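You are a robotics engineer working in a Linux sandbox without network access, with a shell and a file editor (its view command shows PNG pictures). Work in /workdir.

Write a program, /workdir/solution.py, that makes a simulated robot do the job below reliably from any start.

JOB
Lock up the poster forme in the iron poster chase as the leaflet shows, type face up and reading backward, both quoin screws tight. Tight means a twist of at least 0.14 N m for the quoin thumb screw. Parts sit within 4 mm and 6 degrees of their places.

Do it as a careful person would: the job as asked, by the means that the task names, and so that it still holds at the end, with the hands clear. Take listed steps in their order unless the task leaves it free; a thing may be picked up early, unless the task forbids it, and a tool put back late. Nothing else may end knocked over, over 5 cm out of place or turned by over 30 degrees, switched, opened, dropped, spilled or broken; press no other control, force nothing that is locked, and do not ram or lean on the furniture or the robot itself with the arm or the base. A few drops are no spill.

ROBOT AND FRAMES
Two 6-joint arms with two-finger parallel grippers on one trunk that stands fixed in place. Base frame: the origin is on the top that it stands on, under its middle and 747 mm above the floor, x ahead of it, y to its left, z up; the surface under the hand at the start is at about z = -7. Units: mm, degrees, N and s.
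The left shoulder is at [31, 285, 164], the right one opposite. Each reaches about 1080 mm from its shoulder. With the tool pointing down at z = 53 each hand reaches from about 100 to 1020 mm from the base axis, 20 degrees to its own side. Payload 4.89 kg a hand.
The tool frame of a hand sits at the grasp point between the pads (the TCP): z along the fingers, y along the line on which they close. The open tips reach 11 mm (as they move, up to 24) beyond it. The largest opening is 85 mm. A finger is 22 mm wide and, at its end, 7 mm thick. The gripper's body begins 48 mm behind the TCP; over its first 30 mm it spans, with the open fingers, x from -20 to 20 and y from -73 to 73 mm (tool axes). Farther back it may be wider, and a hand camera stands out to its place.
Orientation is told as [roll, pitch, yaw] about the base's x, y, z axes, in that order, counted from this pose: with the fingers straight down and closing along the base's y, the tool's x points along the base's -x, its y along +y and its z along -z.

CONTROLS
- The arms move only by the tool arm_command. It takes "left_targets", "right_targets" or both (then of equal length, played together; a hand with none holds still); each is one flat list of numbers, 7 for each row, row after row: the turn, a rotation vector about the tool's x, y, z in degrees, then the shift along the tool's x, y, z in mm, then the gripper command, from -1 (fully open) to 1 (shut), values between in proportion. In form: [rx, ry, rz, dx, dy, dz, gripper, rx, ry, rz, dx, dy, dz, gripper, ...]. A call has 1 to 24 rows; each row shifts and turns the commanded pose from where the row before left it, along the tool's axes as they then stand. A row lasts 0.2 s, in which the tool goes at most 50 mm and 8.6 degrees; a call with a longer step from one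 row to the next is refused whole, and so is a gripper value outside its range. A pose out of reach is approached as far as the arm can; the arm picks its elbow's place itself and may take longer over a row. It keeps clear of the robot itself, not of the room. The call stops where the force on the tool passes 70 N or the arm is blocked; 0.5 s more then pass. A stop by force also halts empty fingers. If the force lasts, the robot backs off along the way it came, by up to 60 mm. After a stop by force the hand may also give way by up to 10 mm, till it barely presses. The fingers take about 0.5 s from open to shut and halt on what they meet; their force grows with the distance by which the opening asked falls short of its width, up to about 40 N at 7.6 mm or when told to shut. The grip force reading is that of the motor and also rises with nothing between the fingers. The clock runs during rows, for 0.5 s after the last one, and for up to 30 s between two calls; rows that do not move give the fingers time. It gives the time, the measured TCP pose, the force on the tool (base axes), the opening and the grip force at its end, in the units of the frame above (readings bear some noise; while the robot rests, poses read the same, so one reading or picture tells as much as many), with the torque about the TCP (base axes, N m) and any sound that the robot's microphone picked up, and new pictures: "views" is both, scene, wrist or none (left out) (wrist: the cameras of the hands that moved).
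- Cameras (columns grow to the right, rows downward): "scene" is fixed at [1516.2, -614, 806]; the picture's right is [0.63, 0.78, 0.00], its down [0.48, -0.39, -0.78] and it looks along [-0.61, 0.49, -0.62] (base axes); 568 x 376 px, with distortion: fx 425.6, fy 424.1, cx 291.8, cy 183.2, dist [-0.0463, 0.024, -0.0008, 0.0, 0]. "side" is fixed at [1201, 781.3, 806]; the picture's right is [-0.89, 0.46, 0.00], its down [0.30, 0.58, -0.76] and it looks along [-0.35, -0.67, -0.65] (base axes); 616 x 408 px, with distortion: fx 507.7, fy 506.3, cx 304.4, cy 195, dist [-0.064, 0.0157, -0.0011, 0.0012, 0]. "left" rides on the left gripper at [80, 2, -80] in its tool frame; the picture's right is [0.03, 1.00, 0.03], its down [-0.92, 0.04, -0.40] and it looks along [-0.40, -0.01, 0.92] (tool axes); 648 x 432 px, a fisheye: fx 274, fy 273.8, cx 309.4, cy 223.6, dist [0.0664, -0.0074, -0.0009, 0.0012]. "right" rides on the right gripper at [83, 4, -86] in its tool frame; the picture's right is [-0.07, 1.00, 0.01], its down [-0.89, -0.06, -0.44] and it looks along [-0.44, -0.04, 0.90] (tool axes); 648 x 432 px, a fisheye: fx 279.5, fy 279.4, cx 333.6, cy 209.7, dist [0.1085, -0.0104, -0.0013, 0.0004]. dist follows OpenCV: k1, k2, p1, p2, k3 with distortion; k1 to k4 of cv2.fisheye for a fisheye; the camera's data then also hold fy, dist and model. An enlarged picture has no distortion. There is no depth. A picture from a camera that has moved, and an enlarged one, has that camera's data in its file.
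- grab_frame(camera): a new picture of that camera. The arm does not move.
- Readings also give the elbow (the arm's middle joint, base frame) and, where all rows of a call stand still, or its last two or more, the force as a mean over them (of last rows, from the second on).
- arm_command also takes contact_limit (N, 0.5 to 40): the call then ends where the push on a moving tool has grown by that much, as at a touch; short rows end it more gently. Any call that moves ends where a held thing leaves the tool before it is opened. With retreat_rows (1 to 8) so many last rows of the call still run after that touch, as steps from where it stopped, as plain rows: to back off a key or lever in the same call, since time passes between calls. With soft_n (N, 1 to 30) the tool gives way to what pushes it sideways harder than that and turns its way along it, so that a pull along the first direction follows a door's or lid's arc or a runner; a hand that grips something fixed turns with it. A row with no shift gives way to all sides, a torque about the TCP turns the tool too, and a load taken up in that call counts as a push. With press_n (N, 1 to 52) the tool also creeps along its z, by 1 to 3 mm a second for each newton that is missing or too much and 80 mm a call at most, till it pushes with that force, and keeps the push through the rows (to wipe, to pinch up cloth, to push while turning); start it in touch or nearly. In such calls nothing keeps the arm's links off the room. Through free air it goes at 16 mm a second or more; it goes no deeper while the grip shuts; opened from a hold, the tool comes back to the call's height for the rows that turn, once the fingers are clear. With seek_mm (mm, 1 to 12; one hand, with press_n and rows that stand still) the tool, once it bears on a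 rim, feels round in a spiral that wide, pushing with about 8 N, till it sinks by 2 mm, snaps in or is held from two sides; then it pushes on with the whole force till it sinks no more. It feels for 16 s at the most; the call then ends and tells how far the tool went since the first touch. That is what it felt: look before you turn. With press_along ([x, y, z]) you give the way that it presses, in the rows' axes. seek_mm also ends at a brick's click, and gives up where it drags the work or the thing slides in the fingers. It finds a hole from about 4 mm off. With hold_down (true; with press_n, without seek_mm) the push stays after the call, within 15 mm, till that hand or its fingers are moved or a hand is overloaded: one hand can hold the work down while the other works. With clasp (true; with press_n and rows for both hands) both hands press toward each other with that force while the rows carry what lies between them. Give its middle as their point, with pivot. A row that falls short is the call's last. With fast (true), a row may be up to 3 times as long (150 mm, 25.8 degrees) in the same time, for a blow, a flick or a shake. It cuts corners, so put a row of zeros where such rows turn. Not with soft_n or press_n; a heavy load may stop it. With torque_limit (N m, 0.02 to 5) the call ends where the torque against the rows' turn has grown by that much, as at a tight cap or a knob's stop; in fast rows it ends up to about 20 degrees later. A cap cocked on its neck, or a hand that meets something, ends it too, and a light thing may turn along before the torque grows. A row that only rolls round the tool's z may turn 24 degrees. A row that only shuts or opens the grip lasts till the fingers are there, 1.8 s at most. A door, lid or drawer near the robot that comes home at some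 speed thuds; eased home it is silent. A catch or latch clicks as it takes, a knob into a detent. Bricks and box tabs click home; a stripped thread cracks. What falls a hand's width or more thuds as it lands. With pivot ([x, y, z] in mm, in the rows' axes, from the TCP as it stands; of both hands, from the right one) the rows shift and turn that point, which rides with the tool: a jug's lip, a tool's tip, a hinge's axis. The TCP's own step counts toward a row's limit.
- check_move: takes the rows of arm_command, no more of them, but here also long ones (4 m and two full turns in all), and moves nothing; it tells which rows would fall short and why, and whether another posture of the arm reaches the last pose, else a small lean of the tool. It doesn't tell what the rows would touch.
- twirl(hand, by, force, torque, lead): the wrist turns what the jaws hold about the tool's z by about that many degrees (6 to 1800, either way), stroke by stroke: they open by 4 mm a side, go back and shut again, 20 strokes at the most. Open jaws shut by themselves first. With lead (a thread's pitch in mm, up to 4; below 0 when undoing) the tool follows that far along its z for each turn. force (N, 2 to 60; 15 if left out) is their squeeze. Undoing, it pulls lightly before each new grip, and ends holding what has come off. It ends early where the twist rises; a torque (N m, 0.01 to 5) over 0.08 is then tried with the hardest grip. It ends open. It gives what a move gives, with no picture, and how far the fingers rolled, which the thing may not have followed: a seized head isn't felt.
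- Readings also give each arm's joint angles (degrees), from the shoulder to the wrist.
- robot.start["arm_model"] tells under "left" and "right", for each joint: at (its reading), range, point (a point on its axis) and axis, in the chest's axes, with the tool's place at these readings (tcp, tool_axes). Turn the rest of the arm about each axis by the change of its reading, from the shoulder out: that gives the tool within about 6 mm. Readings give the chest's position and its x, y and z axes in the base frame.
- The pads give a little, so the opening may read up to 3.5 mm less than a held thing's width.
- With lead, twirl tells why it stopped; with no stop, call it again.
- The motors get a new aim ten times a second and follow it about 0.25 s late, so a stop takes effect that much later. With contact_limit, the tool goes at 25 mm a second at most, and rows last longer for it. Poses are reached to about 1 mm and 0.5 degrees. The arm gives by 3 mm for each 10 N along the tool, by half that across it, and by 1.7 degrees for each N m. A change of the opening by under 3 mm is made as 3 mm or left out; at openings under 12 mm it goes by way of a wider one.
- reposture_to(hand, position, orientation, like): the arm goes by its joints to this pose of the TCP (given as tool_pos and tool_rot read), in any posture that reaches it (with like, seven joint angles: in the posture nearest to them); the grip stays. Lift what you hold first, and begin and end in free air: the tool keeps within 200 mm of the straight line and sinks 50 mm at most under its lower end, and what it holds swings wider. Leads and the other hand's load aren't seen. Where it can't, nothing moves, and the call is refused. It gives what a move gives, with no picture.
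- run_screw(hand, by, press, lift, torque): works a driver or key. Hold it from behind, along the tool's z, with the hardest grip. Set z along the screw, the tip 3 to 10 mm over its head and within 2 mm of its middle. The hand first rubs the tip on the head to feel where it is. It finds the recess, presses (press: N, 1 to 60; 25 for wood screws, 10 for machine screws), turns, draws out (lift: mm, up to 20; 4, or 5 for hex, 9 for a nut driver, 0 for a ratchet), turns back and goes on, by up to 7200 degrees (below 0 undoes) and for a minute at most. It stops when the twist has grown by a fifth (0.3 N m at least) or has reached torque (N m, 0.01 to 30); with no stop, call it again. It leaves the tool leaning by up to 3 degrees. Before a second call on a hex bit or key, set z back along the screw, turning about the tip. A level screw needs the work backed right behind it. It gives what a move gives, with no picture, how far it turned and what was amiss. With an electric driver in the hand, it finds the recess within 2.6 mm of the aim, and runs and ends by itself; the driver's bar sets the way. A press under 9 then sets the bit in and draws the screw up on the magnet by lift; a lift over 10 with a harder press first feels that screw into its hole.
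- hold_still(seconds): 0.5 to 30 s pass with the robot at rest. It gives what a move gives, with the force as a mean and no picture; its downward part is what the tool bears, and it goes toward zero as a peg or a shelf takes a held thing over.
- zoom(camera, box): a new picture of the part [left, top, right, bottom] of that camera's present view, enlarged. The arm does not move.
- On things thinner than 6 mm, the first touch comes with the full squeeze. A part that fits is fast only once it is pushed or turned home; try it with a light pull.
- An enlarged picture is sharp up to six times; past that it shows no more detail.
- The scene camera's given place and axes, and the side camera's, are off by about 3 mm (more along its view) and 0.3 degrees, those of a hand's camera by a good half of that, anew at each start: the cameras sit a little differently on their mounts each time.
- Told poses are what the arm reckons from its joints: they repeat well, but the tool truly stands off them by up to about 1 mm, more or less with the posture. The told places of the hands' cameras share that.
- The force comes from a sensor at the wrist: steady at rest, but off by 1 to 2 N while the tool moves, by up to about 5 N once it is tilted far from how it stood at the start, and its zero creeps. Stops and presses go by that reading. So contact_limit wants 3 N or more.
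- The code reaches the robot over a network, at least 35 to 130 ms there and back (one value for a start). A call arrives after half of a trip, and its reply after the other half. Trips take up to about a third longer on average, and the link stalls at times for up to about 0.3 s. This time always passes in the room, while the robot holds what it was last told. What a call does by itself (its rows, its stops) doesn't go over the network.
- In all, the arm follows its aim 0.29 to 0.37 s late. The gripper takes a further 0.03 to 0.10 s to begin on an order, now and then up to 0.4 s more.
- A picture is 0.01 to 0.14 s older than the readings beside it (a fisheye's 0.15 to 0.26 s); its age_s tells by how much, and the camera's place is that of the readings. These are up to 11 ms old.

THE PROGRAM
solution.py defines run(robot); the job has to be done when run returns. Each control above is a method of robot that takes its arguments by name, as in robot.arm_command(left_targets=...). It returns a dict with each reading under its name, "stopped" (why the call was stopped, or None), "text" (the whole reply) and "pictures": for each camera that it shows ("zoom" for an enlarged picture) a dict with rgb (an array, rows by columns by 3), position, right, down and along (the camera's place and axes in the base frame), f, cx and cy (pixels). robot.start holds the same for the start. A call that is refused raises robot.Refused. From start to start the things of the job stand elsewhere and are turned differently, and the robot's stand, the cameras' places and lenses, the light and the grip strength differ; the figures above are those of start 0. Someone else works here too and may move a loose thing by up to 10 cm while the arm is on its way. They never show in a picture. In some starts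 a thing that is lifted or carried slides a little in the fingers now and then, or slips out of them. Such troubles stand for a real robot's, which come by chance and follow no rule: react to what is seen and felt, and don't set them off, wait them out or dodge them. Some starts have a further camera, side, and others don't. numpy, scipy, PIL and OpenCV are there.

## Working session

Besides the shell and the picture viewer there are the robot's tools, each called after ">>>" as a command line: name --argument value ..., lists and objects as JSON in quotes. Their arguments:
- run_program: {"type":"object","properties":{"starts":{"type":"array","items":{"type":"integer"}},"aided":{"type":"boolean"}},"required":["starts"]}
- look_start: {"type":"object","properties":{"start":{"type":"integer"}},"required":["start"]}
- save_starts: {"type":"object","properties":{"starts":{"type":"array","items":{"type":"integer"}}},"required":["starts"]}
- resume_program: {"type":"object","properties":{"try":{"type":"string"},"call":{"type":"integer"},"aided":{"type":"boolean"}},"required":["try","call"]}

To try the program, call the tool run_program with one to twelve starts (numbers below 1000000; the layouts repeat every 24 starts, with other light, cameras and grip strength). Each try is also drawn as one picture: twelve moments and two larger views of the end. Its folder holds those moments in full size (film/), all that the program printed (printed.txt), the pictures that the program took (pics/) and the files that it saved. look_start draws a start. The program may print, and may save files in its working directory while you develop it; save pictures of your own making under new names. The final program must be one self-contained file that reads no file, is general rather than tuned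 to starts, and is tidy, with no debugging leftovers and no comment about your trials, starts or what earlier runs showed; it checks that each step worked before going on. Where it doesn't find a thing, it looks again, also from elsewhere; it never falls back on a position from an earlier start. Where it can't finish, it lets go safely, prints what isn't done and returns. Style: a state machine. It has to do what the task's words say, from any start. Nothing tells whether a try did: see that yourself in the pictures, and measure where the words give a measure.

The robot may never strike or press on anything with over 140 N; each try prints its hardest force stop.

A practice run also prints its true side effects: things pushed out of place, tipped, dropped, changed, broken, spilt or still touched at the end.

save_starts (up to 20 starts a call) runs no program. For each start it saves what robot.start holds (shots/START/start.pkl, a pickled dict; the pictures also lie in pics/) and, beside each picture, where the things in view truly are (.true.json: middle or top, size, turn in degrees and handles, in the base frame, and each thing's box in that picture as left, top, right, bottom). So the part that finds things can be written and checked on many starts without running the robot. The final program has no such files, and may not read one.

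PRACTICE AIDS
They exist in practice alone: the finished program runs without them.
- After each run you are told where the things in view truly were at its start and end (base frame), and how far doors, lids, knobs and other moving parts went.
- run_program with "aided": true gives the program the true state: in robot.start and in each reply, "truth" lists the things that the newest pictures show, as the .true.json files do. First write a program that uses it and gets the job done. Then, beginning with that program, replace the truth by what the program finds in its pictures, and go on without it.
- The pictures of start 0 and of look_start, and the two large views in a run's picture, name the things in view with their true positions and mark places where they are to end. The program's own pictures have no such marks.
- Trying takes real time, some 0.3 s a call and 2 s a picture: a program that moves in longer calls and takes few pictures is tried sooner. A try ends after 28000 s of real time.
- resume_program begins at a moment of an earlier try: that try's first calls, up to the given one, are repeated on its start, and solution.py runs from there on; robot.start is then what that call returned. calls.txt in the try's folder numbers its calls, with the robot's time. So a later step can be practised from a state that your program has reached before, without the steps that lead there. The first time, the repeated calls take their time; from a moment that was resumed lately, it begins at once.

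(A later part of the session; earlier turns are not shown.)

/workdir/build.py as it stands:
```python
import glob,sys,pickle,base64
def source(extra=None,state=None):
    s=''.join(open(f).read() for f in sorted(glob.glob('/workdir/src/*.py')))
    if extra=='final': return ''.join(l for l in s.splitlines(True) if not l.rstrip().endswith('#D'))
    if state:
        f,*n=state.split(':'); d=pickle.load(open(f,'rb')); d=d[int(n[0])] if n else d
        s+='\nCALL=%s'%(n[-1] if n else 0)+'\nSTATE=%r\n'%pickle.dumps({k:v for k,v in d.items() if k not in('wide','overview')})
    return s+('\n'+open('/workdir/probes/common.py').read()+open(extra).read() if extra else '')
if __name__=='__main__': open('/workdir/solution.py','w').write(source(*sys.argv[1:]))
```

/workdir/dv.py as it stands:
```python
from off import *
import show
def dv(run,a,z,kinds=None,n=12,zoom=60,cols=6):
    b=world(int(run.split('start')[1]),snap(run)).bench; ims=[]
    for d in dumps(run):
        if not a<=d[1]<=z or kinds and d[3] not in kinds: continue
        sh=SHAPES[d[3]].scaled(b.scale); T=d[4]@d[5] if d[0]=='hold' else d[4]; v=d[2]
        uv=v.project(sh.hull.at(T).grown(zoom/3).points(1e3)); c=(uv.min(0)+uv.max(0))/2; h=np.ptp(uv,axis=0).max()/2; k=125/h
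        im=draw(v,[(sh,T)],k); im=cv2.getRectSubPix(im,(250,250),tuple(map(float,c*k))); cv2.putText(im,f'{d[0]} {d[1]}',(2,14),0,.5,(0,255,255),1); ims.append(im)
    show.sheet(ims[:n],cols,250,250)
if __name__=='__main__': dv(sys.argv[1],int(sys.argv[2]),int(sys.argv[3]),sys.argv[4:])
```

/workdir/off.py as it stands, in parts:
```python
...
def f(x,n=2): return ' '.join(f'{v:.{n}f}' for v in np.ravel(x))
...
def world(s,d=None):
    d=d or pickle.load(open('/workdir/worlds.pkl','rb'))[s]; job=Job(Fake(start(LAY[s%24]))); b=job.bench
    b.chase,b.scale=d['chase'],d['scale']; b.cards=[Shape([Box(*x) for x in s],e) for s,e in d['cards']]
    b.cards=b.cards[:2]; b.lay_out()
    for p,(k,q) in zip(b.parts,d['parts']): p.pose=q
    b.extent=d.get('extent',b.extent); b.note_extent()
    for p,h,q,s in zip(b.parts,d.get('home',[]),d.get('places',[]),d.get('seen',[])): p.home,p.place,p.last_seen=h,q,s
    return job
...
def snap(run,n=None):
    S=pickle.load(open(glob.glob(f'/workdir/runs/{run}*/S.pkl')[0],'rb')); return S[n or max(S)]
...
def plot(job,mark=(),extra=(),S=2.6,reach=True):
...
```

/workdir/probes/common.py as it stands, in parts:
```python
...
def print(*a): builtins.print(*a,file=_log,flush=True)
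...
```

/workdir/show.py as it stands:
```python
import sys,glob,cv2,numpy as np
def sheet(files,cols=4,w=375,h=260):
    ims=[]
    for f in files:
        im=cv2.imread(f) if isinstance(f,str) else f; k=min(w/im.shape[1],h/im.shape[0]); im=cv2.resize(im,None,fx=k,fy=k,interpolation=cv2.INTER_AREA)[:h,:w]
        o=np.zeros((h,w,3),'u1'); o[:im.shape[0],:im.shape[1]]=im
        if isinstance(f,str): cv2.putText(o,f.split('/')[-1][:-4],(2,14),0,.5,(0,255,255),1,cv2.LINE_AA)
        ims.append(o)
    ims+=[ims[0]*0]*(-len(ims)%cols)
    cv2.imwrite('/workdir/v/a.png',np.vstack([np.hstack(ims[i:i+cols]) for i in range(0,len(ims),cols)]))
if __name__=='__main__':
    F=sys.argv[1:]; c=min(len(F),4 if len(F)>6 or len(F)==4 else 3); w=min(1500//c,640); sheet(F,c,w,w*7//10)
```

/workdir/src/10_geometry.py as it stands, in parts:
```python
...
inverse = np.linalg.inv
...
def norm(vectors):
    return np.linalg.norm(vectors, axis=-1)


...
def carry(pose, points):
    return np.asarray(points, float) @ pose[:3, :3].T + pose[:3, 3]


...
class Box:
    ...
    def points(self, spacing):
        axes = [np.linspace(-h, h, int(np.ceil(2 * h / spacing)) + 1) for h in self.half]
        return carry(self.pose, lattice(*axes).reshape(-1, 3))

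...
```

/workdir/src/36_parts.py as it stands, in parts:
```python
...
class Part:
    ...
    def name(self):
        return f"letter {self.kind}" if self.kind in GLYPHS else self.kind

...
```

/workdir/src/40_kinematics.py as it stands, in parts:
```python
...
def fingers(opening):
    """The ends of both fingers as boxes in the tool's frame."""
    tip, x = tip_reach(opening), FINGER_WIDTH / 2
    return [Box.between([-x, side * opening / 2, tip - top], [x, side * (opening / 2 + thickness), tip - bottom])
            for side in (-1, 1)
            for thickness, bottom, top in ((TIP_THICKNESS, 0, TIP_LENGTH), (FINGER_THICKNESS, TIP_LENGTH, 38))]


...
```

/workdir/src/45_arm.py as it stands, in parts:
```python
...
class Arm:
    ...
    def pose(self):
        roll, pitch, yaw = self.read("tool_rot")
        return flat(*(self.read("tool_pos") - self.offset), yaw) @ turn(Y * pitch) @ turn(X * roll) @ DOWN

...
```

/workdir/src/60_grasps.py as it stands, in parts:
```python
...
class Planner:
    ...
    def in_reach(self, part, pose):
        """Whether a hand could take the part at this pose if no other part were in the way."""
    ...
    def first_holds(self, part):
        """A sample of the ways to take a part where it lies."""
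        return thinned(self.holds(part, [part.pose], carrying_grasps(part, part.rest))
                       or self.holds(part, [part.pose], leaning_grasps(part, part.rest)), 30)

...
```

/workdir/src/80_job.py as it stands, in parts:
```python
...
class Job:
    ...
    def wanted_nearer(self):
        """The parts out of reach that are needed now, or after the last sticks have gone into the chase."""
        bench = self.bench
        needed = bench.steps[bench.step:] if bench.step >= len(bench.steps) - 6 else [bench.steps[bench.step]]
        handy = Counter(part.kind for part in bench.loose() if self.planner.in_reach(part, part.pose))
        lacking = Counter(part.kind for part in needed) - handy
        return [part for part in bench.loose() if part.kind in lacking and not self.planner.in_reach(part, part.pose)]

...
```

View /workdir/v/a.png

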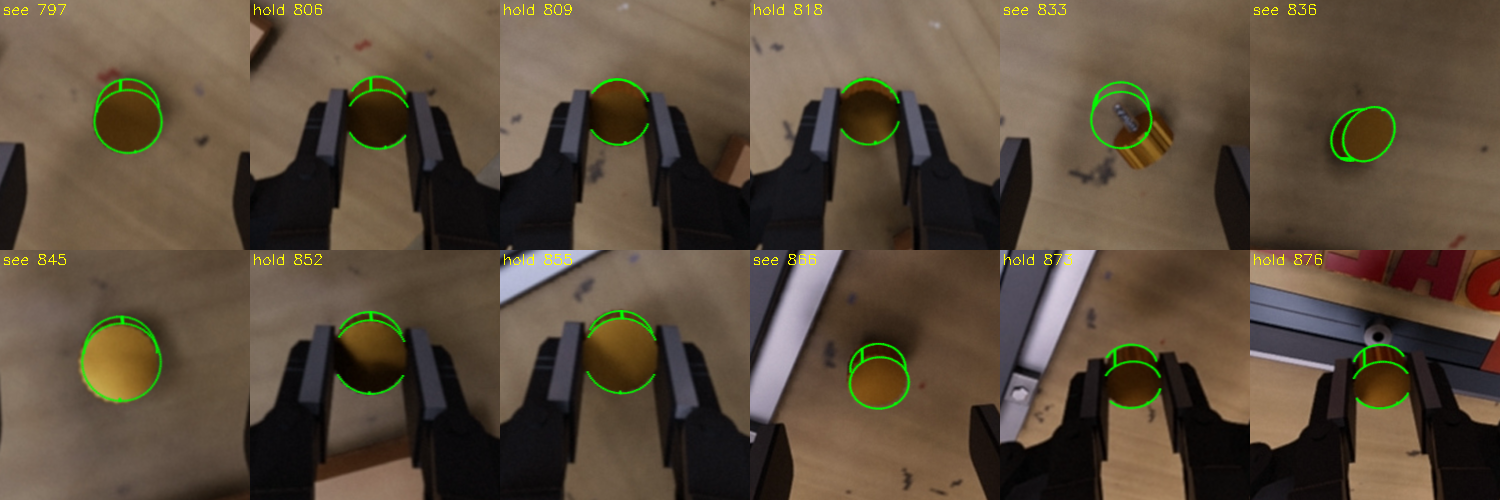

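```bash
cd /workdir && sed -n '/^\[884\]/,$p' runs/026_start75/log.txt | sed -n 7,22p;  cat > t1.py <<'E'
from off import *
job=world(75,snap('026_start75',884)); b=job.bench; b.step=16; P=job.planner
for p in b.parts[15:17]: print(p.pose.round(2)[:3])
p=b.parts[16]; H=P.first_holds(p); print([(h[1].name[0],round(h[0]),round(np.degrees(np.arccos(-h[2].pose[2,2])))) for h in H])
E
OMP_NUM_THREADS=1 python t1.py; OMP_NUM_THREADS=1 python dv.py 026_start75 884 925 screw
```

```text
  lowered -2.5 off 0.2 -2.1 -1.4 F 0.5 0.4 -0.5
[905] PLAN screw t 1398.0
  screw left 1207 3 stage
  see screw 0.69 moved -1.1 -0.1 0.5 at 181.8 -10.4
  grip 24.4 23.7 35.6 err -0.5 -0.2 -0.3 F 0.8 0.9 0.0 lean 0
  hold -3.6 -0.9 4.4 r -0.0 0.7 0.0 0.74 0.80 0.80 0.59 0.70
  hold 0.1 0.4 -0.2 r -0.0 0.4 0.0 0.88 0.80 0.80 0.68 0.80
  lowered -3.2 off -0.7 -2.4 -2.1 F 1.0 0.9 -0.8
[923] PLAN screw t 1422.2
  screw left 1207 3 stage
  see screw 0.70 moved -1.5 -0.0 -0.2 at 156.8 15.6
  grip 24.4 23.7 32.2 err -0.1 -0.3 0.0 F 0.4 0.3 -0.6 lean 0
  hold -1.5 -0.6 1.5 r 0.0 0.2 -0.0 0.84 0.82 0.82 0.58 0.79
  hold -0.9 0.2 0.8 r 0.0 0.6 0.0 0.88 0.82 0.82 0.67 0.78
  lowered -3.1 off -0.2 -2.2 -2.2 F 0.7 0.3 0.0
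[945] PLAN screw t 1449.7
[[   0.1   -1.     0.   857.8]
 [   1.     0.1    0.  -136.9]
 [   0.     0.     1.    26.9]]
[[ -0.8  -0.    0.7 847. ]
 [  0.7  -0.    0.8 168. ]
 [  0.    1.    0.   10.5]]
[('l', 8, 70), ('l', 10, 70), ('l', 11, 80), ('l', 13, 80), ('l', 15, 60), ('l', 18, 60)]
```

View /workdir/v/a.png

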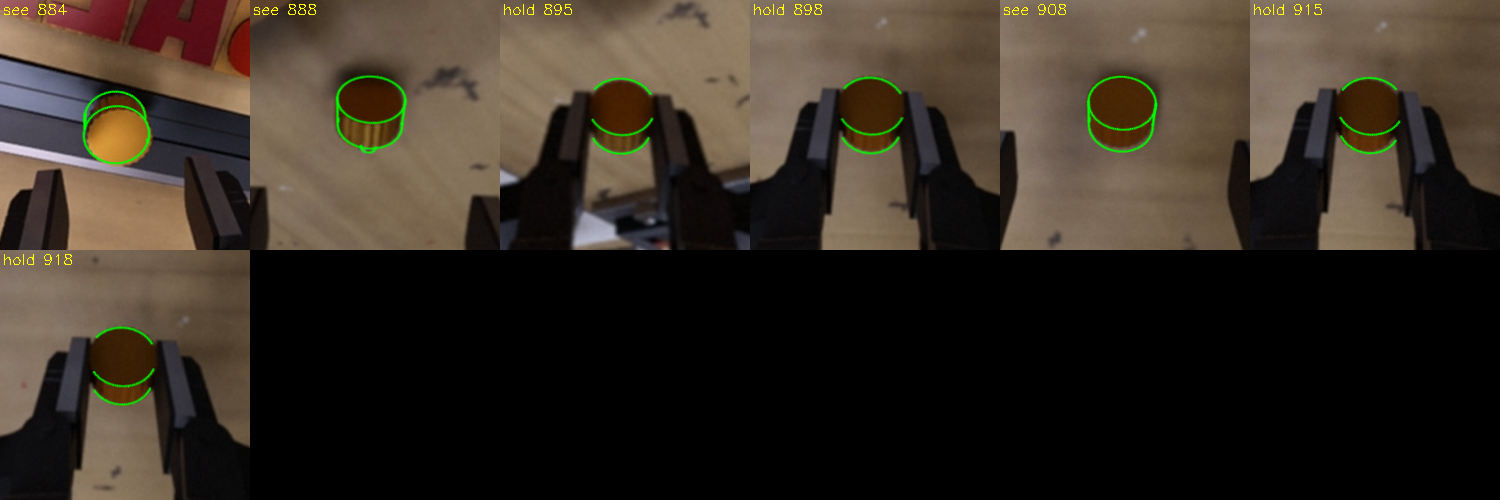

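```bash
cd /workdir && r(){ echo "=== $1"; awk -v a=$2 -v z=$3 '/^\[/{n=substr($1,2)+0} n>=a&&n<=z' runs/$1/log.txt | grep -v "see [A-Z] \|lead\|leant" | cut -c1-120; }; declare -f r > r.sh; r 026_start78 680 722; r 026_start79 470 567 | grep -v "hold\|see"; r 026_start80 660 685 | head -14; r 026_start83 51 69 | head -12; r 026_start84 695 705; r 026_start84 802 815;  r 026_start84 873 900; r 026_start85 51 66
```

```text
=== 026_start78
[688] PUSH beech stick t 1091.0
  pushed False open 0 5.9 7.6 F 4.5 3.4 -0.3
  see beech stick 0.76 moved -0.1 0.1 0.2 at 0.8 0.1
[698] PLAN side stick t 1103.9
  side stick left 40 9 in
  see side stick 0.74 moved -0.2 1.4 0.1 at -30.5 -144.6
  grip 15.5 15.6 43.4 err 0.2 0.5 0.2 F 0.4 3.1 0.6 lean 0
  hold 0.4 -0.2 -0.2 r 0.0 0.8 0.3 0.85 0.77 0.77 0.69 0.66
  hold -0.1 0.3 0.1 r -0.1 -0.3 -0.1 0.84 0.76 0.76 0.69 0.51
  see side stick 0.43 moved -0.8 -1.6 0.4 at 0.8 -1.2
Setback: the side stick is not where it was.
[719] RECOVER side stick t 1130.9
[719] SEARCH side stick t 1130.9
  found 760 117 2 174 1.00
[722] PUSH side stick t 1133.6
Setback: there is no room to push the side stick.
[722] RECOVER side stick t 1133.6
[722] PUSH side stick t 1133.6
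Setback: there is no room to push the side stick.
[722] RECOVER side stick t 1133.6
[722] PUSH side stick t 1133.6
Setback: there is no room to push the side stick.
[722] RECOVER side stick t 1133.6
[722] PUSH side stick t 1133.6
Setback: there is no room to push the side stick.
[722] RECOVER side stick t 1133.6
[722] PUSH side stick t 1133.6
Setback: there is no room to push the side stick.
[722] RECOVER side stick t 1133.6
[722] PUSH side stick t 1133.6
Setback: there is no room to push the side stick.
[722] RECOVER side stick t 1133.6
[722] PUSH side stick t 1133.6
Setback: there is no room to push the side stick.
[722] RECOVER side stick t 1133.6
[722] PUSH side stick t 1133.6
Setback: there is no room to push the side stick.
[722] RECOVER side stick t 1133.6
[722] PUSH side stick t 1133.6
Setback: there is no room to push the side stick.
[722] LEAVE side stick t 1133.6
Not done: the side stick is not in its place; the quoin is not in its place; the quoin is not in its place; the screw is
=== 026_start79
[483] PUSH S t 778.1
  pushed False open 0 23.6 25.1 F 5.0 -0.1 0.8
[492] RAKE beech stick t 794.5
  beech stick left 89 57 stage
  grip 16.1 16.0 43.6 err -0.3 0.2 0.4 F 0.1 0.6 1.3 lean 0
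  lowered 5.1 off -0.7 0.2 5.1 F -0.1 1.0 1.7
[514] RAKE beech stick t 837.6
  beech stick right -376 0 rake
  grip 16.1 16.0 38.9 err -1.0 0.1 -0.3 F -1.9 3.2 -1.5 lean 0
[527] RAKE None t 863.2
  swept quoin right beech stick 86 144 err 0.2 0.5 1.5 to 1055 -162 18
[540] SEARCH quoin t 885.8
  found 1084 -148 -8 -153 1.00
[543] RAKE None t 892.7
  swept quoin right beech stick 9 48 err -0.4 0.1 0.7 to 1084 -175 -169
[555] SEARCH quoin t 915.7
  found 1092 -173 -8 -165 1.00
[558] RAKE None t 922.2
  lowered 0.1 off -0.1 0.1 0.1 F -1.8 3.3 -0.9
[567] RAKE beech stick t 946.2
Setback: the quoin is out of reach.
[567] RECOVER beech stick t 946.2
[567] RAKE beech stick t 946.2
Setback: the quoin is out of reach.
[567] RECOVER beech stick t 946.2
[567] RAKE beech stick t 946.2
Setback: the quoin is out of reach.
[567] LEAVE beech stick t 946.2
Not done: the beech stick is not in its place; the side stick is not in its place; the quoin is not in its place; the qu
=== 026_start80
[669] RAKE None t 1124.0
  hold 1.7 -0.4 -1.4 r 0.1 -1.1 -0.0 0.88 0.45 0.69 0.52 0.37
  swept quoin left beech stick 44 144 err 0.3 1.1 -0.4 to 868 256 150
[682] SEARCH quoin t 1145.0
  see quoin 0.90 moved 0.5 -0.5 0.0 at 354.8 -131.6
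  see screw 0.73 moved 0.7 -0.7 0.0 at 211.3 -61.7
  see block 0.56 moved 0.5 -1.7 1.0 at 
  found 869 257 -6 150 1.00
[685] RAKE None t 1147.7
Setback: there is nowhere to put the beech stick down.
[685] RECOVER None t 1147.7
Setback: there is nowhere to put the beech stick down.
[685] RECOVER None t 1147.7
=== 026_start83
[51] PLAN beech stick t 94.2
  beech stick left 902 0 stage
  see beech stick 0.80 moved -0.1 -0.1 -0.0 at 504.3 -197.6
  grip 16.5 16.4 42.5 err 0.1 -0.2 -0.6 F 0.0 -0.2 0.3 lean 0
  hold -0.5 0.2 -2.2 r 0.3 -6.6 0.0 0.77 0.69 0.80 0.60 0.44
  hold -0.0 0.1 -0.8 r 0.1 -0.1 -0.0 0.90 0.86 0.86 0.42 0.67
  lowered 10.2 off 0.4 -0.2 10.2 F -0.3 0.0 1.6
Setback: something is in the way of the beech stick.
[69] RECOVER beech stick t 148.4
Setback: there is nowhere to put the beech stick down.
=== 026_start84
[695] PLAN beech stick t 1252.9
  beech stick left 22 0 in
  see beech stick 0.84 moved 0.0 0.3 0.0 at 253.2 31.2
  grip 17.4 17.6 75.4 err -0.3 -0.6 0.6 F 0.0 1.3 0.4 lean 0
Setback: the beech stick has slipped out of the jaws.
[705] RECOVER beech stick t 1267.2
=== 026_start84
[802] PLAN quoin t 1406.6
  quoin left 33 6 in
  see quoin 0.89 moved -0.3 0.8 0.2 at 271.8 -56.2
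  grip 15.4 15.1 78.5 err 0.4 -0.5 -0.9 F -1.8 -0.1 -1.4 lean 0
  !! 811 stopped in row 3 (left hand): the held thing left the tool; the commanded pose is now the measured one
Setback: the quoin has slipped out of the jaws.
[811] RECOVER quoin t 1423.3
[811] SEARCH quoin t 1423.3
  found 909 269 -8 -107 1.00
[814] INSPECT quoin t 1428.2
  see beech stick 0.79 moved -0.0 0.1 0.1 at 0.6 0.3
  see rule 0.67 moved -1.4 -0.1 0.1 at 0.6 0.8
  see beech stick 0.78 moved -0.5 -0.1 -0.0 at 0.1 0.1
  see side stick 0.86 moved -0.2 -0.1 0.0 at -0.3 -1.7
=== 026_start84
[873] PLAN quoin t 1519.1
  quoin left 32 6 in
  see quoin 0.89 moved 0.4 -0.0 -0.2 at -0.4 -153.5
  grip 15.4 15.1 79.7 err 0.9 -0.1 0.1 F -1.0 1.2 -1.6 lean 0
  hold 0.9 -0.3 -0.6 r -0.2 -0.3 -0.1 0.93 0.86 0.86 0.64 0.61
  !! 884 stopped in row 9 (left hand): the held thing left the tool; the commanded pose is now the measured one
Setback: the quoin has slipped out of the jaws.
[884] RECOVER quoin t 1534.6
[884] SEARCH quoin t 1534.6
  see screw 0.80 moved 0.2 0.3 0.0 at 159.3 123.3
  found 772 101 5 -2 1.00
[887] INSPECT screw t 1537.5
  see beech stick 0.86 moved -0.1 -0.5 0.0 at 0.1 0.4
  see rule 0.86 moved 0.9 -0.4 0.1 at 0.2 -0.0
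  see beech stick 0.89 moved 1.1 -0.1 -0.5 at 0.1 -1.0
  see side stick 0.87 moved -0.4 0.1 0.0 at -0.3 0.0
  see quoin 0.93 moved -0.2 0.5 0.0 at -0.4 0.2
  see quoin 0.91 moved 0.1 0.1 0.1 at 0.1 0.2
[893] PLAN screw t 1546.2
  screw left 47 15 in
  see screw 0.73 moved -0.1 -0.2 0.0 at 158.7 123.2
Setback: the fingers met something beside the screw.
[900] RECOVER screw t 1557.8
=== 026_start85
[51] PLAN beech stick t 100.0
  beech stick left 409 31 stage
  see beech stick 0.91 moved 0.1 0.0 0.2 at 462.8 -8.6
  grip 16.9 16.8 74.7 err 0.1 -0.3 0.3 F -0.3 -1.0 0.3 lean 0
  hold -0.1 -0.5 -1.5 r -0.1 0.7 -0.2 0.89 0.53 0.54 0.49 0.49
  !! 63 stopped in row 5 (left hand): the held thing left the tool; the commanded pose is now the measured one
Setback: the beech stick has slipped out of the jaws.
[63] RECOVER beech stick t 141.1
[63] SEARCH beech stick t 141.1
  see beech stick 0.85 moved -0.4 -0.3 0.1 at 265.2 129.3
  see screw 0.90 moved -0.2 -0.3 0.0 at 155.0 108.4
  see screw 0.71 moved -0.3 -0.4 0.0 at 159.3 -13.4
  see block 0.54 moved 4.6 1.7 -0.0 at 
  found 732 349 -5 -114 1.00
[66] PLAN beech stick t 145.8
  beech stick left 416 31 stage
  see beech stick 0.47 moved 0.6 -0.4 -0.1 at 400.7 -37.3
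  grip 16.9 16.1 68.3 err -0.1 0.0 0.6 F -0.7 -0.6 0.5 lean 0
  hold 0.7 -0.0 0.4 r 0.1 -0.1 0.2 0.55 0.52 0.53 0.46 0.43
  hold 0.8 -0.0 0.6 r 0.1 -1.5 -0.2 0.78 0.72 0.75 0.66 0.67
  lowered 0.5 off 0.4 -0.1 0.5 F -0.7 -0.9 1.0
```

```bash
cd /workdir && cat > t1.py <<'E'
from off import *
import show
job=world(85,snap('026_start85',653)); b=job.bench; b.step=12; P=job.planner; p=b.parts[12]
print(p.pose[:3,3],P.in_reach(p,p.pose),[q.kind for q in job.wanted_nearer()])
H=P.first_holds(p); print([(h[1].name[0],round(h[0]),f(h[2].pose[:3,3],0),f(h[2].pose[:3,2]),f(norm(np.array(h[2].lean)),0)) for h in H])
for h in H[:2]:
    g=h[2].squared; print(carry(g.pose,fingers(g.width)[0].points(1e3))[:,2].min())
im=plot(job,[p])
job=world(78,snap('026_start78',722)); b=job.bench; b.step=12; p=b.parts[12]; print(carry(inverse(p.place),p.pose[:3,3]))
import dv; dv.dv('026_start83',51,69,None); a=cv2.imread('v/a.png')[:,:750]
dv.dv('026_start78',715,722,None); c=cv2.imread('v/a.png')[:,:750]
dv.dv('026_start84',893,900,['screw']); d=cv2.imread('v/a.png')[:,:750]
show.sheet([im,a,c,d],2,750,300)
E
OMP_NUM_THREADS=1 python t1.py; sed -n '/^89[5-9] /p;/^90[0-2] /p' runs/026_start84/calls2.txt | cut -c1-150
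```

```text
[1028.4  104.4   -4.9] True []
[('l', 149, '-86 1 27', '0.82 -0.06 -0.57', '6')]
4.487191274503321
[-0.2 -8.   0. ]
895 left arm_command 731.8 160.2 72.5 P 10 670 72 -15 2 -8 F -1.1 0.8 -1.5 o 60.8 
897 left arm_command 731.4 161.0 67.3 P 10 671 67 -15 2 -8 F -1.0 1.1 -2.1 o 30.8 
898 left arm_command 731.5 161.0 66.4 P 10 672 66 -15 2 -8 F -1.0 1.0 -2.4 o 30.8 
899 left arm_command 732.0 160.0 66.2 P 10 672 66 -15 2 -9 F -0.8 1.1 -2.2 o 30.8 
900 left arm_command 731.3 160.3 36.0 P 10 671 36 -15 2 -9 F -0.9 1.5 -1.2 o 30.8 stopped in row 9 (left hand): the force on the tool changed by as mu
901 left arm_command 730.6 160.0 75.6 P 10 670 76 -15 2 -9 F -1.2 1.0 -2.7 o 30.8 
902 left arm_command 808.5 29.7 121.1 P 18 733 121 0 0 -33 F -0.2 0.6 -1.9 o 30.8 
```

View /workdir/v/a.png

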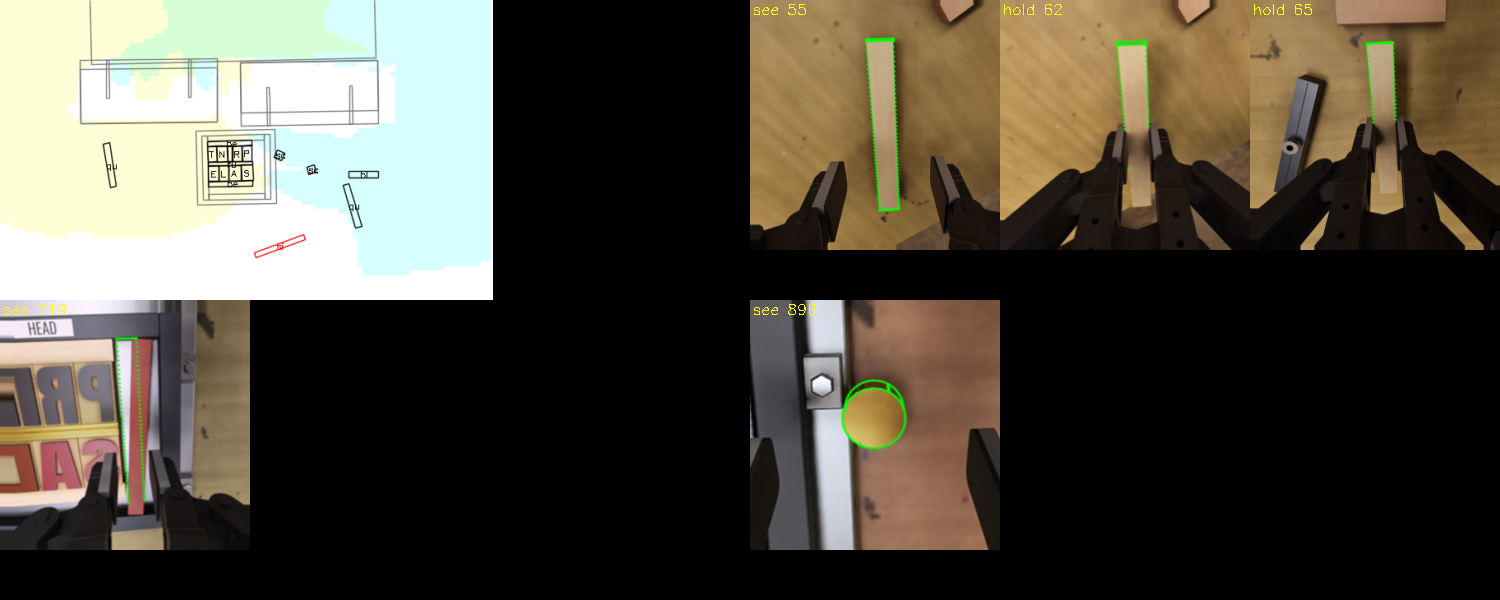

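```bash
cd /workdir && ls && wc -l src/*.py probes/*.py && cat ed.py && cat sb.sh r.sh
```

```text
build.py
cards.pkl
cards2.pkl
ch.pkl
dev.py
dv.py
e.py
ed.py
fit2.py
glyph.pkl
kin0.py
lean.pkl
lib0.py
mkworlds.py
model_fit.py
mont.py
off.py
parts.pkl
pics
plot_layouts.py
poly.pkl
probes
r.sh
refine_glyph.py
runs
sb.sh
shots
show.py
solution.py
src
start0
t.py
t1.py
t2.py
t_job.py
t_job.txt
t_lean.py
t_lean2.py
t_plan.py
t_rake.py
t_reach.py
t_survey.py
trace.py
v
worlds.pkl
   126 src/10_geometry.py
   142 src/20_models.py
   113 src/30_views.py
   105 src/32_search.py
    83 src/34_fixtures.py
   131 src/36_parts.py
   199 src/40_kinematics.py
   128 src/45_arm.py
   152 src/48_bench.py
   108 src/50_rig.py
   301 src/60_grasps.py
   188 src/65_raking.py
   200 src/70_skills.py
   325 src/80_job.py
    43 probes/common.py
     4 probes/full.py
    35 probes/gather.py
    20 probes/lean.py
     7 probes/open.py
    13 probes/p1.py
    50 probes/screw.py
  2473 total
import glob
def sub(a,b,f=None):
    F=[g for g in ([f] if f else glob.glob('/workdir/src/*.py')) if a in open(g).read()]
    assert len(F)==1 and open(F[0]).read().count(a)==1,(a,F)
    s=open(F[0]).read(); open(F[0],'w').write(s.replace(a,b))
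def cut(a,z,b):
    F=[g for g in glob.glob('/workdir/src/*.py') if a in open(g).read()]
    assert len(F)==1 and open(F[0]).read().count(a)==1,(a,F)
    s=open(F[0]).read(); i=s.index(a); j=s.index(z,i+1) if z else len(s); open(F[0],'w').write(s[:i]+b+s[j:])
for d in runs/$1*; do echo "== $d"; awk '/^\[/{n=$1} /Setback|!!/{ if ($0 !~ /fingers rolled|first touch/) {s=$0; sub(/^ +/,"",s); sub(/Setback: the /,"",s); sub(/; the commanded.*/,"",s); if (s==p) c++; else {if (c) printf " x%d", c+1; printf "%s%s %s", (p?"\n":""), n, substr(s,1,150); c=0}; p=s}} END{if (c) printf " x%d", c+1; print ""}' $d/log.txt; done
r () 
{ 
    echo "=== $1";
    awk -v a=$2 -v z=$3 '/^\[/{n=substr($1,2)+0} n>=a&&n<=z' runs/$1/log.txt | grep -v "see [A-Z] \|lead\|leant" | cut -c1-120
}
```

```bash
cd /workdir && cat src/80_job.py
```

```text
# ----------------------------------------------------------------------------
# The job, as a state machine
# ----------------------------------------------------------------------------
PATIENCE, MOST_STATES = 9, 500


class State(Enum):
    GET_BEARINGS = auto()
    MEASURE_CHASE = auto()
    SURVEY = auto()
    CHOOSE = auto()
    SEARCH = auto()
    RAKE = auto()
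    PLAN = auto()
    FETCH = auto()
    DELIVER = auto()
    PUSH = auto()
    TIGHTEN = auto()
    INSPECT = auto()
    RECOVER = auto()
    LEAVE = auto()
    END = auto()


class Job:
    """Each state is the method of its name, which returns the next state."""

    def __init__(self, robot):
        self.bench = Bench()
        self.rig = Rig(robot, self.bench)
        self.planner = Planner(self.rig)
        self.raking = Raking(self.planner)
        self.hands = Hands(self.rig, self.planner)
        self.wide = []
        self.part, self.move = None, None
        self.inspected = None
        self.margin = 8.0
        self.setbacks = Counter()

    def run(self, state=State.GET_BEARINGS):
        for count in itertools.count():
            note(self,state)#D
            try:
                state = getattr(self, state.name.lower())()
            except Setback as setback:
                print(f"Setback: {setback}.")
                self.setbacks[self.bench.step] += 1
                state = State.RECOVER
            if state is State.END:
                return
            if self.setbacks[self.bench.step] > PATIENCE or count > MOST_STATES:
                state = State.LEAVE

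    @property
    def busy_arm(self):
        return next((arm for arm in self.rig.arms if arm.held), None)

    def get_bearings(self):
        """Find the chase and the cards from afar, with the hands raised."""
        bench, rig = self.bench, self.rig
        for arm in rig.arms:
            arm.slide(Z * max(430 - arm.pose[2, 3], 30), 40)
        afar = [View(rig.arms[0].call("grab_frame", camera=name)["pictures"][name]) for name in rig.fixed]
        self.wide += [*afar, *(rig.look_around(arm) for arm in rig.arms)]
        for view in self.wide[-2 - len(afar):]:
            bench.chase, bench.scale, support = find_chase(view, (100, -800), (1200, 800), 7, 5)
            print('chase',support)#D
            if support > 0.7:
                break
        else:
            raise Setback("the chase is not in sight")
        bench.cards = find_cards(self.wide, bench.chase, bench.top)
        if len(bench.cards) < 2 and self.setbacks[bench.step] < 2:
            raise Setback("a card may be out of sight")
        return State.MEASURE_CHASE

    def feel_bed(self, arm):
        """The height of the chase's bed by this arm's readings, or None if it can't get there."""
        poses = np.array([self.bench.chase @ flat(x, y, tip_reach(0), yaw) @ DOWN
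                          for x, y in ((-20, -10), (-50, -45), (55, -25)) for yaw in range(0, 360, 20)])
        space = self.rig.space(arm)
        rooms = np.min([space.arm_room(arm.linkage.postures(shift(Z * z) @ poses), 0) for z in (-5, 45)], 0)
        if rooms.max() < 10:
            return None
        effort = norm((arm.linkage.postures(poses) - arm.posture) * EFFORT)
        arm.asked = 0.0
        self.rig.go(arm, shift(Z * 45) @ poses[np.argmax(np.minimum(rooms, 25) - effort / 100)])
        arm.slide(Z * -20)
        if not arm.feel(Z * -50, 3):
            raise Setback("the chase's bed was not felt")
        arm.slide(Z * 3)
        arm.feel(Z * -8, 3, 0.7)
        height = arm.pose[2, 3] - tip_reach(0)
        print('bed',arm.name,round(height,2),arm.force,round(self.bench.chase[2,3],1))#D
        arm.slide(Z * 50)
        arm.asked = WIDE
        return height

    def measure_chase(self):
        """Look at the empty chase from all sides and touch it; that also sets the hands' cameras right."""
        bench, views, heights = self.bench, [], {}
        for arm in self.rig.arms:
            own = []
            for distance in (290, 210, 210, 210):
                own += filter(None, [self.rig.visit(bench.chase[:3, 3], 150, distance, [arm], own)])
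            if own and not views:
                spans = dict(x=14, y=14, z=12, rz=2)
                bench.chase = fit(own, CHASE.scaled(bench.scale), bench.chase, spans)[0]
            height = self.feel_bed(arm) if own else None
            if height is not None:
                heights[arm] = height
            views += own
        if not heights:
            raise Setback("the chase is out of reach")
        bench.chase[2, 3] = next(iter(heights.values()))
        offsets = {arm: Z * (heights.get(arm, bench.chase[2, 3]) - bench.chase[2, 3]) for arm in self.rig.arms}
        bench.chase, bench.scale, support, hands = calibrate(views, bench.chase, bench.scale, offsets)
        print('calibrated',round(support,2),round(bench.scale,3),[h[1].round(1) for h in hands.values()])#D
        if support < 0.7:
            raise Setback("the chase was not seen well")
        for arm, (correction, offset) in hands.items():
            arm.correction, arm.offset = correction, offset
        bench.cards = max(find_cards(self.wide, bench.chase, bench.top), bench.cards, key=len)
        bench.lay_out()
        return State.SURVEY

    def survey(self):
        """Find all the loose parts from above."""
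        bench, views = self.bench, []
        for spot in ((400, -60), (0, -150), (-400, -40)):
            views += filter(None, [self.rig.visit(carry(bench.chase, [*spot, 0]), 270, 420)])
        corners = Box.between([-700, -420, 0], [700, 330, 0]).at(bench.chase).points(1e4)
        identify(Chart(views, corners.min(0), corners.max(0), 2), bench.parts, bench.top, bench.low(), ("screw", "block"))
        bench.note_extent()
        return State.CHOOSE

    def choose(self):
        """Decide what the first step of the leaflet that is still open needs."""
        bench = self.bench
        self.part = next((part for part in bench.steps if part.pose is None), None)
        if self.part:
            return State.SEARCH
        if self.busy_arm:
            return State.RAKE
        backing = {quoin: stick for stick, quoin, _ in bench.locks()}
        for _, quoin, screw in bench.locks():
            screw.place[:2, 3] = (quoin.pose if quoin.near_place(4, 6) else quoin.place)[:2, 3]
        for bench.step, self.part in enumerate(bench.steps):
            part = self.part
            if part.near_place(6 if part.kind == "screw" else 3.3 if part.home or part in backing.values() else 2.5, 3):
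                continue
            if part.kind in ("quoin", "screw") and self.inspected != part.kind:
                return State.INSPECT
            if part in backing and not backing[part].home:
                self.part = backing[part]
                return State.PUSH
            if part.kind not in ("quoin", "screw") and part.near_place(FINGER_GAP + 4, 6):
                return State.PUSH
            return State.RAKE if self.wanted_nearer() else State.PLAN
        self.part = next((screw for _, _, screw in bench.locks() if not screw.home), None)
        if self.part:
            return State.TIGHTEN
        return State.LEAVE if self.inspected == "all" else State.INSPECT

    def wanted_nearer(self):
        """The parts out of reach that are needed now, or after the last sticks have gone into the chase."""
        bench = self.bench
        needed = bench.steps[bench.step:] if bench.step >= len(bench.steps) - 6 else [bench.steps[bench.step]]
        handy = Counter(part.kind for part in bench.loose() if self.planner.in_reach(part, part.pose))
        lacking = Counter(part.kind for part in needed) - handy
        return [part for part in bench.loose() if part.kind in lacking and not self.planner.in_reach(part, part.pose)]

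    def search(self):
        """Look for a lost part: round the spot where it was last seen, and then all over the bench."""
        bench, part = self.bench, self.part
        spots = [carry(bench.chase, [x, y, 0]) for y in (-200, 70) for x in (-480, -240, 0, 240, 480)]
        if part.last_seen is not None:
            spots = [part.last_seen] * 2 + sorted(spots, key=lambda spot: norm(spot - part.last_seen))
        views = []
        for spot in spots:
            spot = np.array([*spot[:2], bench.top])
            view = self.rig.visit(spot, 190, 290, shun=views)
            if view:
                views.append(view)
                bench.take_stock(view, spot, [arm.held for arm in self.rig.arms])
            if part.pose is not None:
                print('  found',f([*part.pose[:3,3],heading(part.pose[:,0])],0),f(part.pose[2,2],2))#D
                return State.CHOOSE
        self.setbacks[self.bench.step] += 3
        raise Setback(f"the {part.name} was not found")

    def rake(self):
        """Bring parts into reach, one stroke at a time; get a rake if the fingers won't do."""
        arm, wanted = self.busy_arm, self.wanted_nearer()
        if arm:
            far = [part for part in self.bench.loose([arm.held, *wanted]) if not self.planner.in_reach(part, part.pose)]
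            for part in (*wanted, *far):
                stroke = self.raking.stroke(arm, part, arm.held, arm.hold, self.margin - 1.5)
                if stroke and (part in wanted or stroke.gain > 35):
                    self.hands.sweep(stroke)
                    return State.CHOOSE
            return self.free_hand(arm)
        for part in wanted:
            stroke = self.raking.nudge(part)
            if stroke:
                self.hands.sweep(stroke)
                return State.CHOOSE
        for self.margin in (8.0, 3.0):
            moves = itertools.chain((self.raking.next_move(part, self.margin) for part in wanted),
                                    map(self.planner.make_room, wanted))
            self.move = next(filter(None, moves), None)
            if self.move:
                return State.FETCH
        self.setbacks[self.bench.step] += 3
        raise Setback(f"the {wanted[0].name} is out of reach")

    def free_hand(self, arm):
        self.move = self.planner.lay_down(arm)
        if self.move is None:
            raise Setback(f"there is nowhere to put the {arm.held.name} down")
        return State.DELIVER

    def plan(self):
        """Find the next move of the part, or of its twin if that is easier; failing that, make room round it."""
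        part, others = self.part, self.bench.loose([self.part])
        for stray in (other for other in others if self.bench.plate.meets(other.hull.grown(-9))):
            self.move = self.planner.clear_away(stray)
            if self.move:
                return State.FETCH
        self.move = self.planner.next_move(part)
        for twin in (other for other in others if other.kind == part.kind and not self.bench.in_chase(part.middle)):
            part.pose, twin.pose = twin.pose, part.pose
            move = self.planner.next_move(part)
            if move and (self.move is None or move.cost < self.move.cost):
                self.move = move
            else:
                part.pose, twin.pose = twin.pose, part.pose
        self.move = self.move or self.planner.make_room(part)
        if self.move:
            return State.FETCH
        stroke = self.raking.nudge(part)
        if stroke is None:
            raise Setback(f"no hand can take the {part.name}")
        self.hands.sweep(stroke)
        return State.CHOOSE

    def fetch(self):
        print(' ',self.move.part.kind,self.move.arm.name,f([self.move.cost,self.move.grasp.cost],0),'in' if self.move.setting else 'rake' if self.move.goal is None else 'stage')#D
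        self.planner.failed.append(self.move.part.pose @ self.move.grasp.pose)
        self.hands.pick(self.move.arm, self.move.part, self.move.grasp)
        self.planner.failed.clear()
        return State.CHOOSE if self.move.goal is None else State.DELIVER

    def deliver(self):
        if not self.move.setting:
            self.hands.put_aside(self.move)
        elif self.move.part.kind == "screw":
            self.hands.seat(self.move)
        else:
            self.hands.put_in(self.move)
        return State.CHOOSE

    def push(self):
        """Push the part across its row or along it; the side stick leaves the foot quoin some room at first."""
        part, ((_, foot_quoin, _), (side_stick, _, _)) = self.part, self.bench.locks()
        x, y, _ = carry(inverse(part.place), part.pose[:3, 3])
        if abs(x) > max(1.5, -y):
            self.hands.push(part, -np.sign(x) * part.place[:3, 0], 0.1 * (part is side_stick))
            part.home = False
        else:
            early = part is side_stick and not foot_quoin.near_place(4, 6)
            self.hands.push(part, part.place[:3, 1], 1.8 * early)
        return State.CHOOSE

    def tighten(self):
        self.hands.tighten(self.part)
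        return State.CHOOSE

    def inspect(self):
        """Check all that lies in the chase."""
        bench, views = self.bench, []
        for _ in range(2):
            views += filter(None, [self.rig.visit(bench.chase[:3, 3], 120, 200, shun=views)])
        for part in bench.lying():
            if bench.in_chase(part.middle):
                bench.confirm(views, part, 3)
        self.inspected = self.part.kind if self.part else "all"
        return State.CHOOSE

    def recover(self):
        """Lift the hands clear, and put down what they hold."""
        for arm in self.rig.arms:
            if not arm.held and arm.asked < arm.opening - 3:
                arm.grip(arm.opening + 6)
            if arm.pose[2, 3] < self.bench.top + 75:
                arm.slide(Z * HOVER)
        if not self.bench.parts:
            return State.GET_BEARINGS
        if not self.bench.lying():
            return State.SURVEY
        self.inspected = None
        return self.free_hand(self.busy_arm) if self.busy_arm else State.CHOOSE

    def leave(self):
        """Let go, take the hands away, and tell what is not done."""
        for arm in sorted(self.rig.arms, key=lambda one: one.pose[2, 3]):
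            with suppress(Setback):
                if arm.held:
                    arm.feel(Z * (self.bench.top - arm.pose[2, 3]), 3, 4)
                    self.hands.let_go(arm, 12)
                elif arm.asked < arm.opening - 3:
                    arm.grip(arm.opening + 6)
                arm.slide(Z * HOVER)
                self.rig.go(arm, arm.linkage.poses(PARKED)[0], WIDE)
        undone = [f"the {part.name} is not in its place" for part in self.bench.steps if not part.near_place(4, 6)]
        undone += ["a screw is not tight" for part in self.bench.steps if part.kind == "screw" and not part.home]
        if not self.bench.steps:
            undone = ["the chase was not found"]
        print(f"Not done: {'; '.join(undone)}." if undone else "The forme is locked up.")
        say(f"Not done: {undone[0]}" if undone else "locked", dict(self.setbacks))#D
        return State.END


def run(robot):
    Job(robot).run()
```

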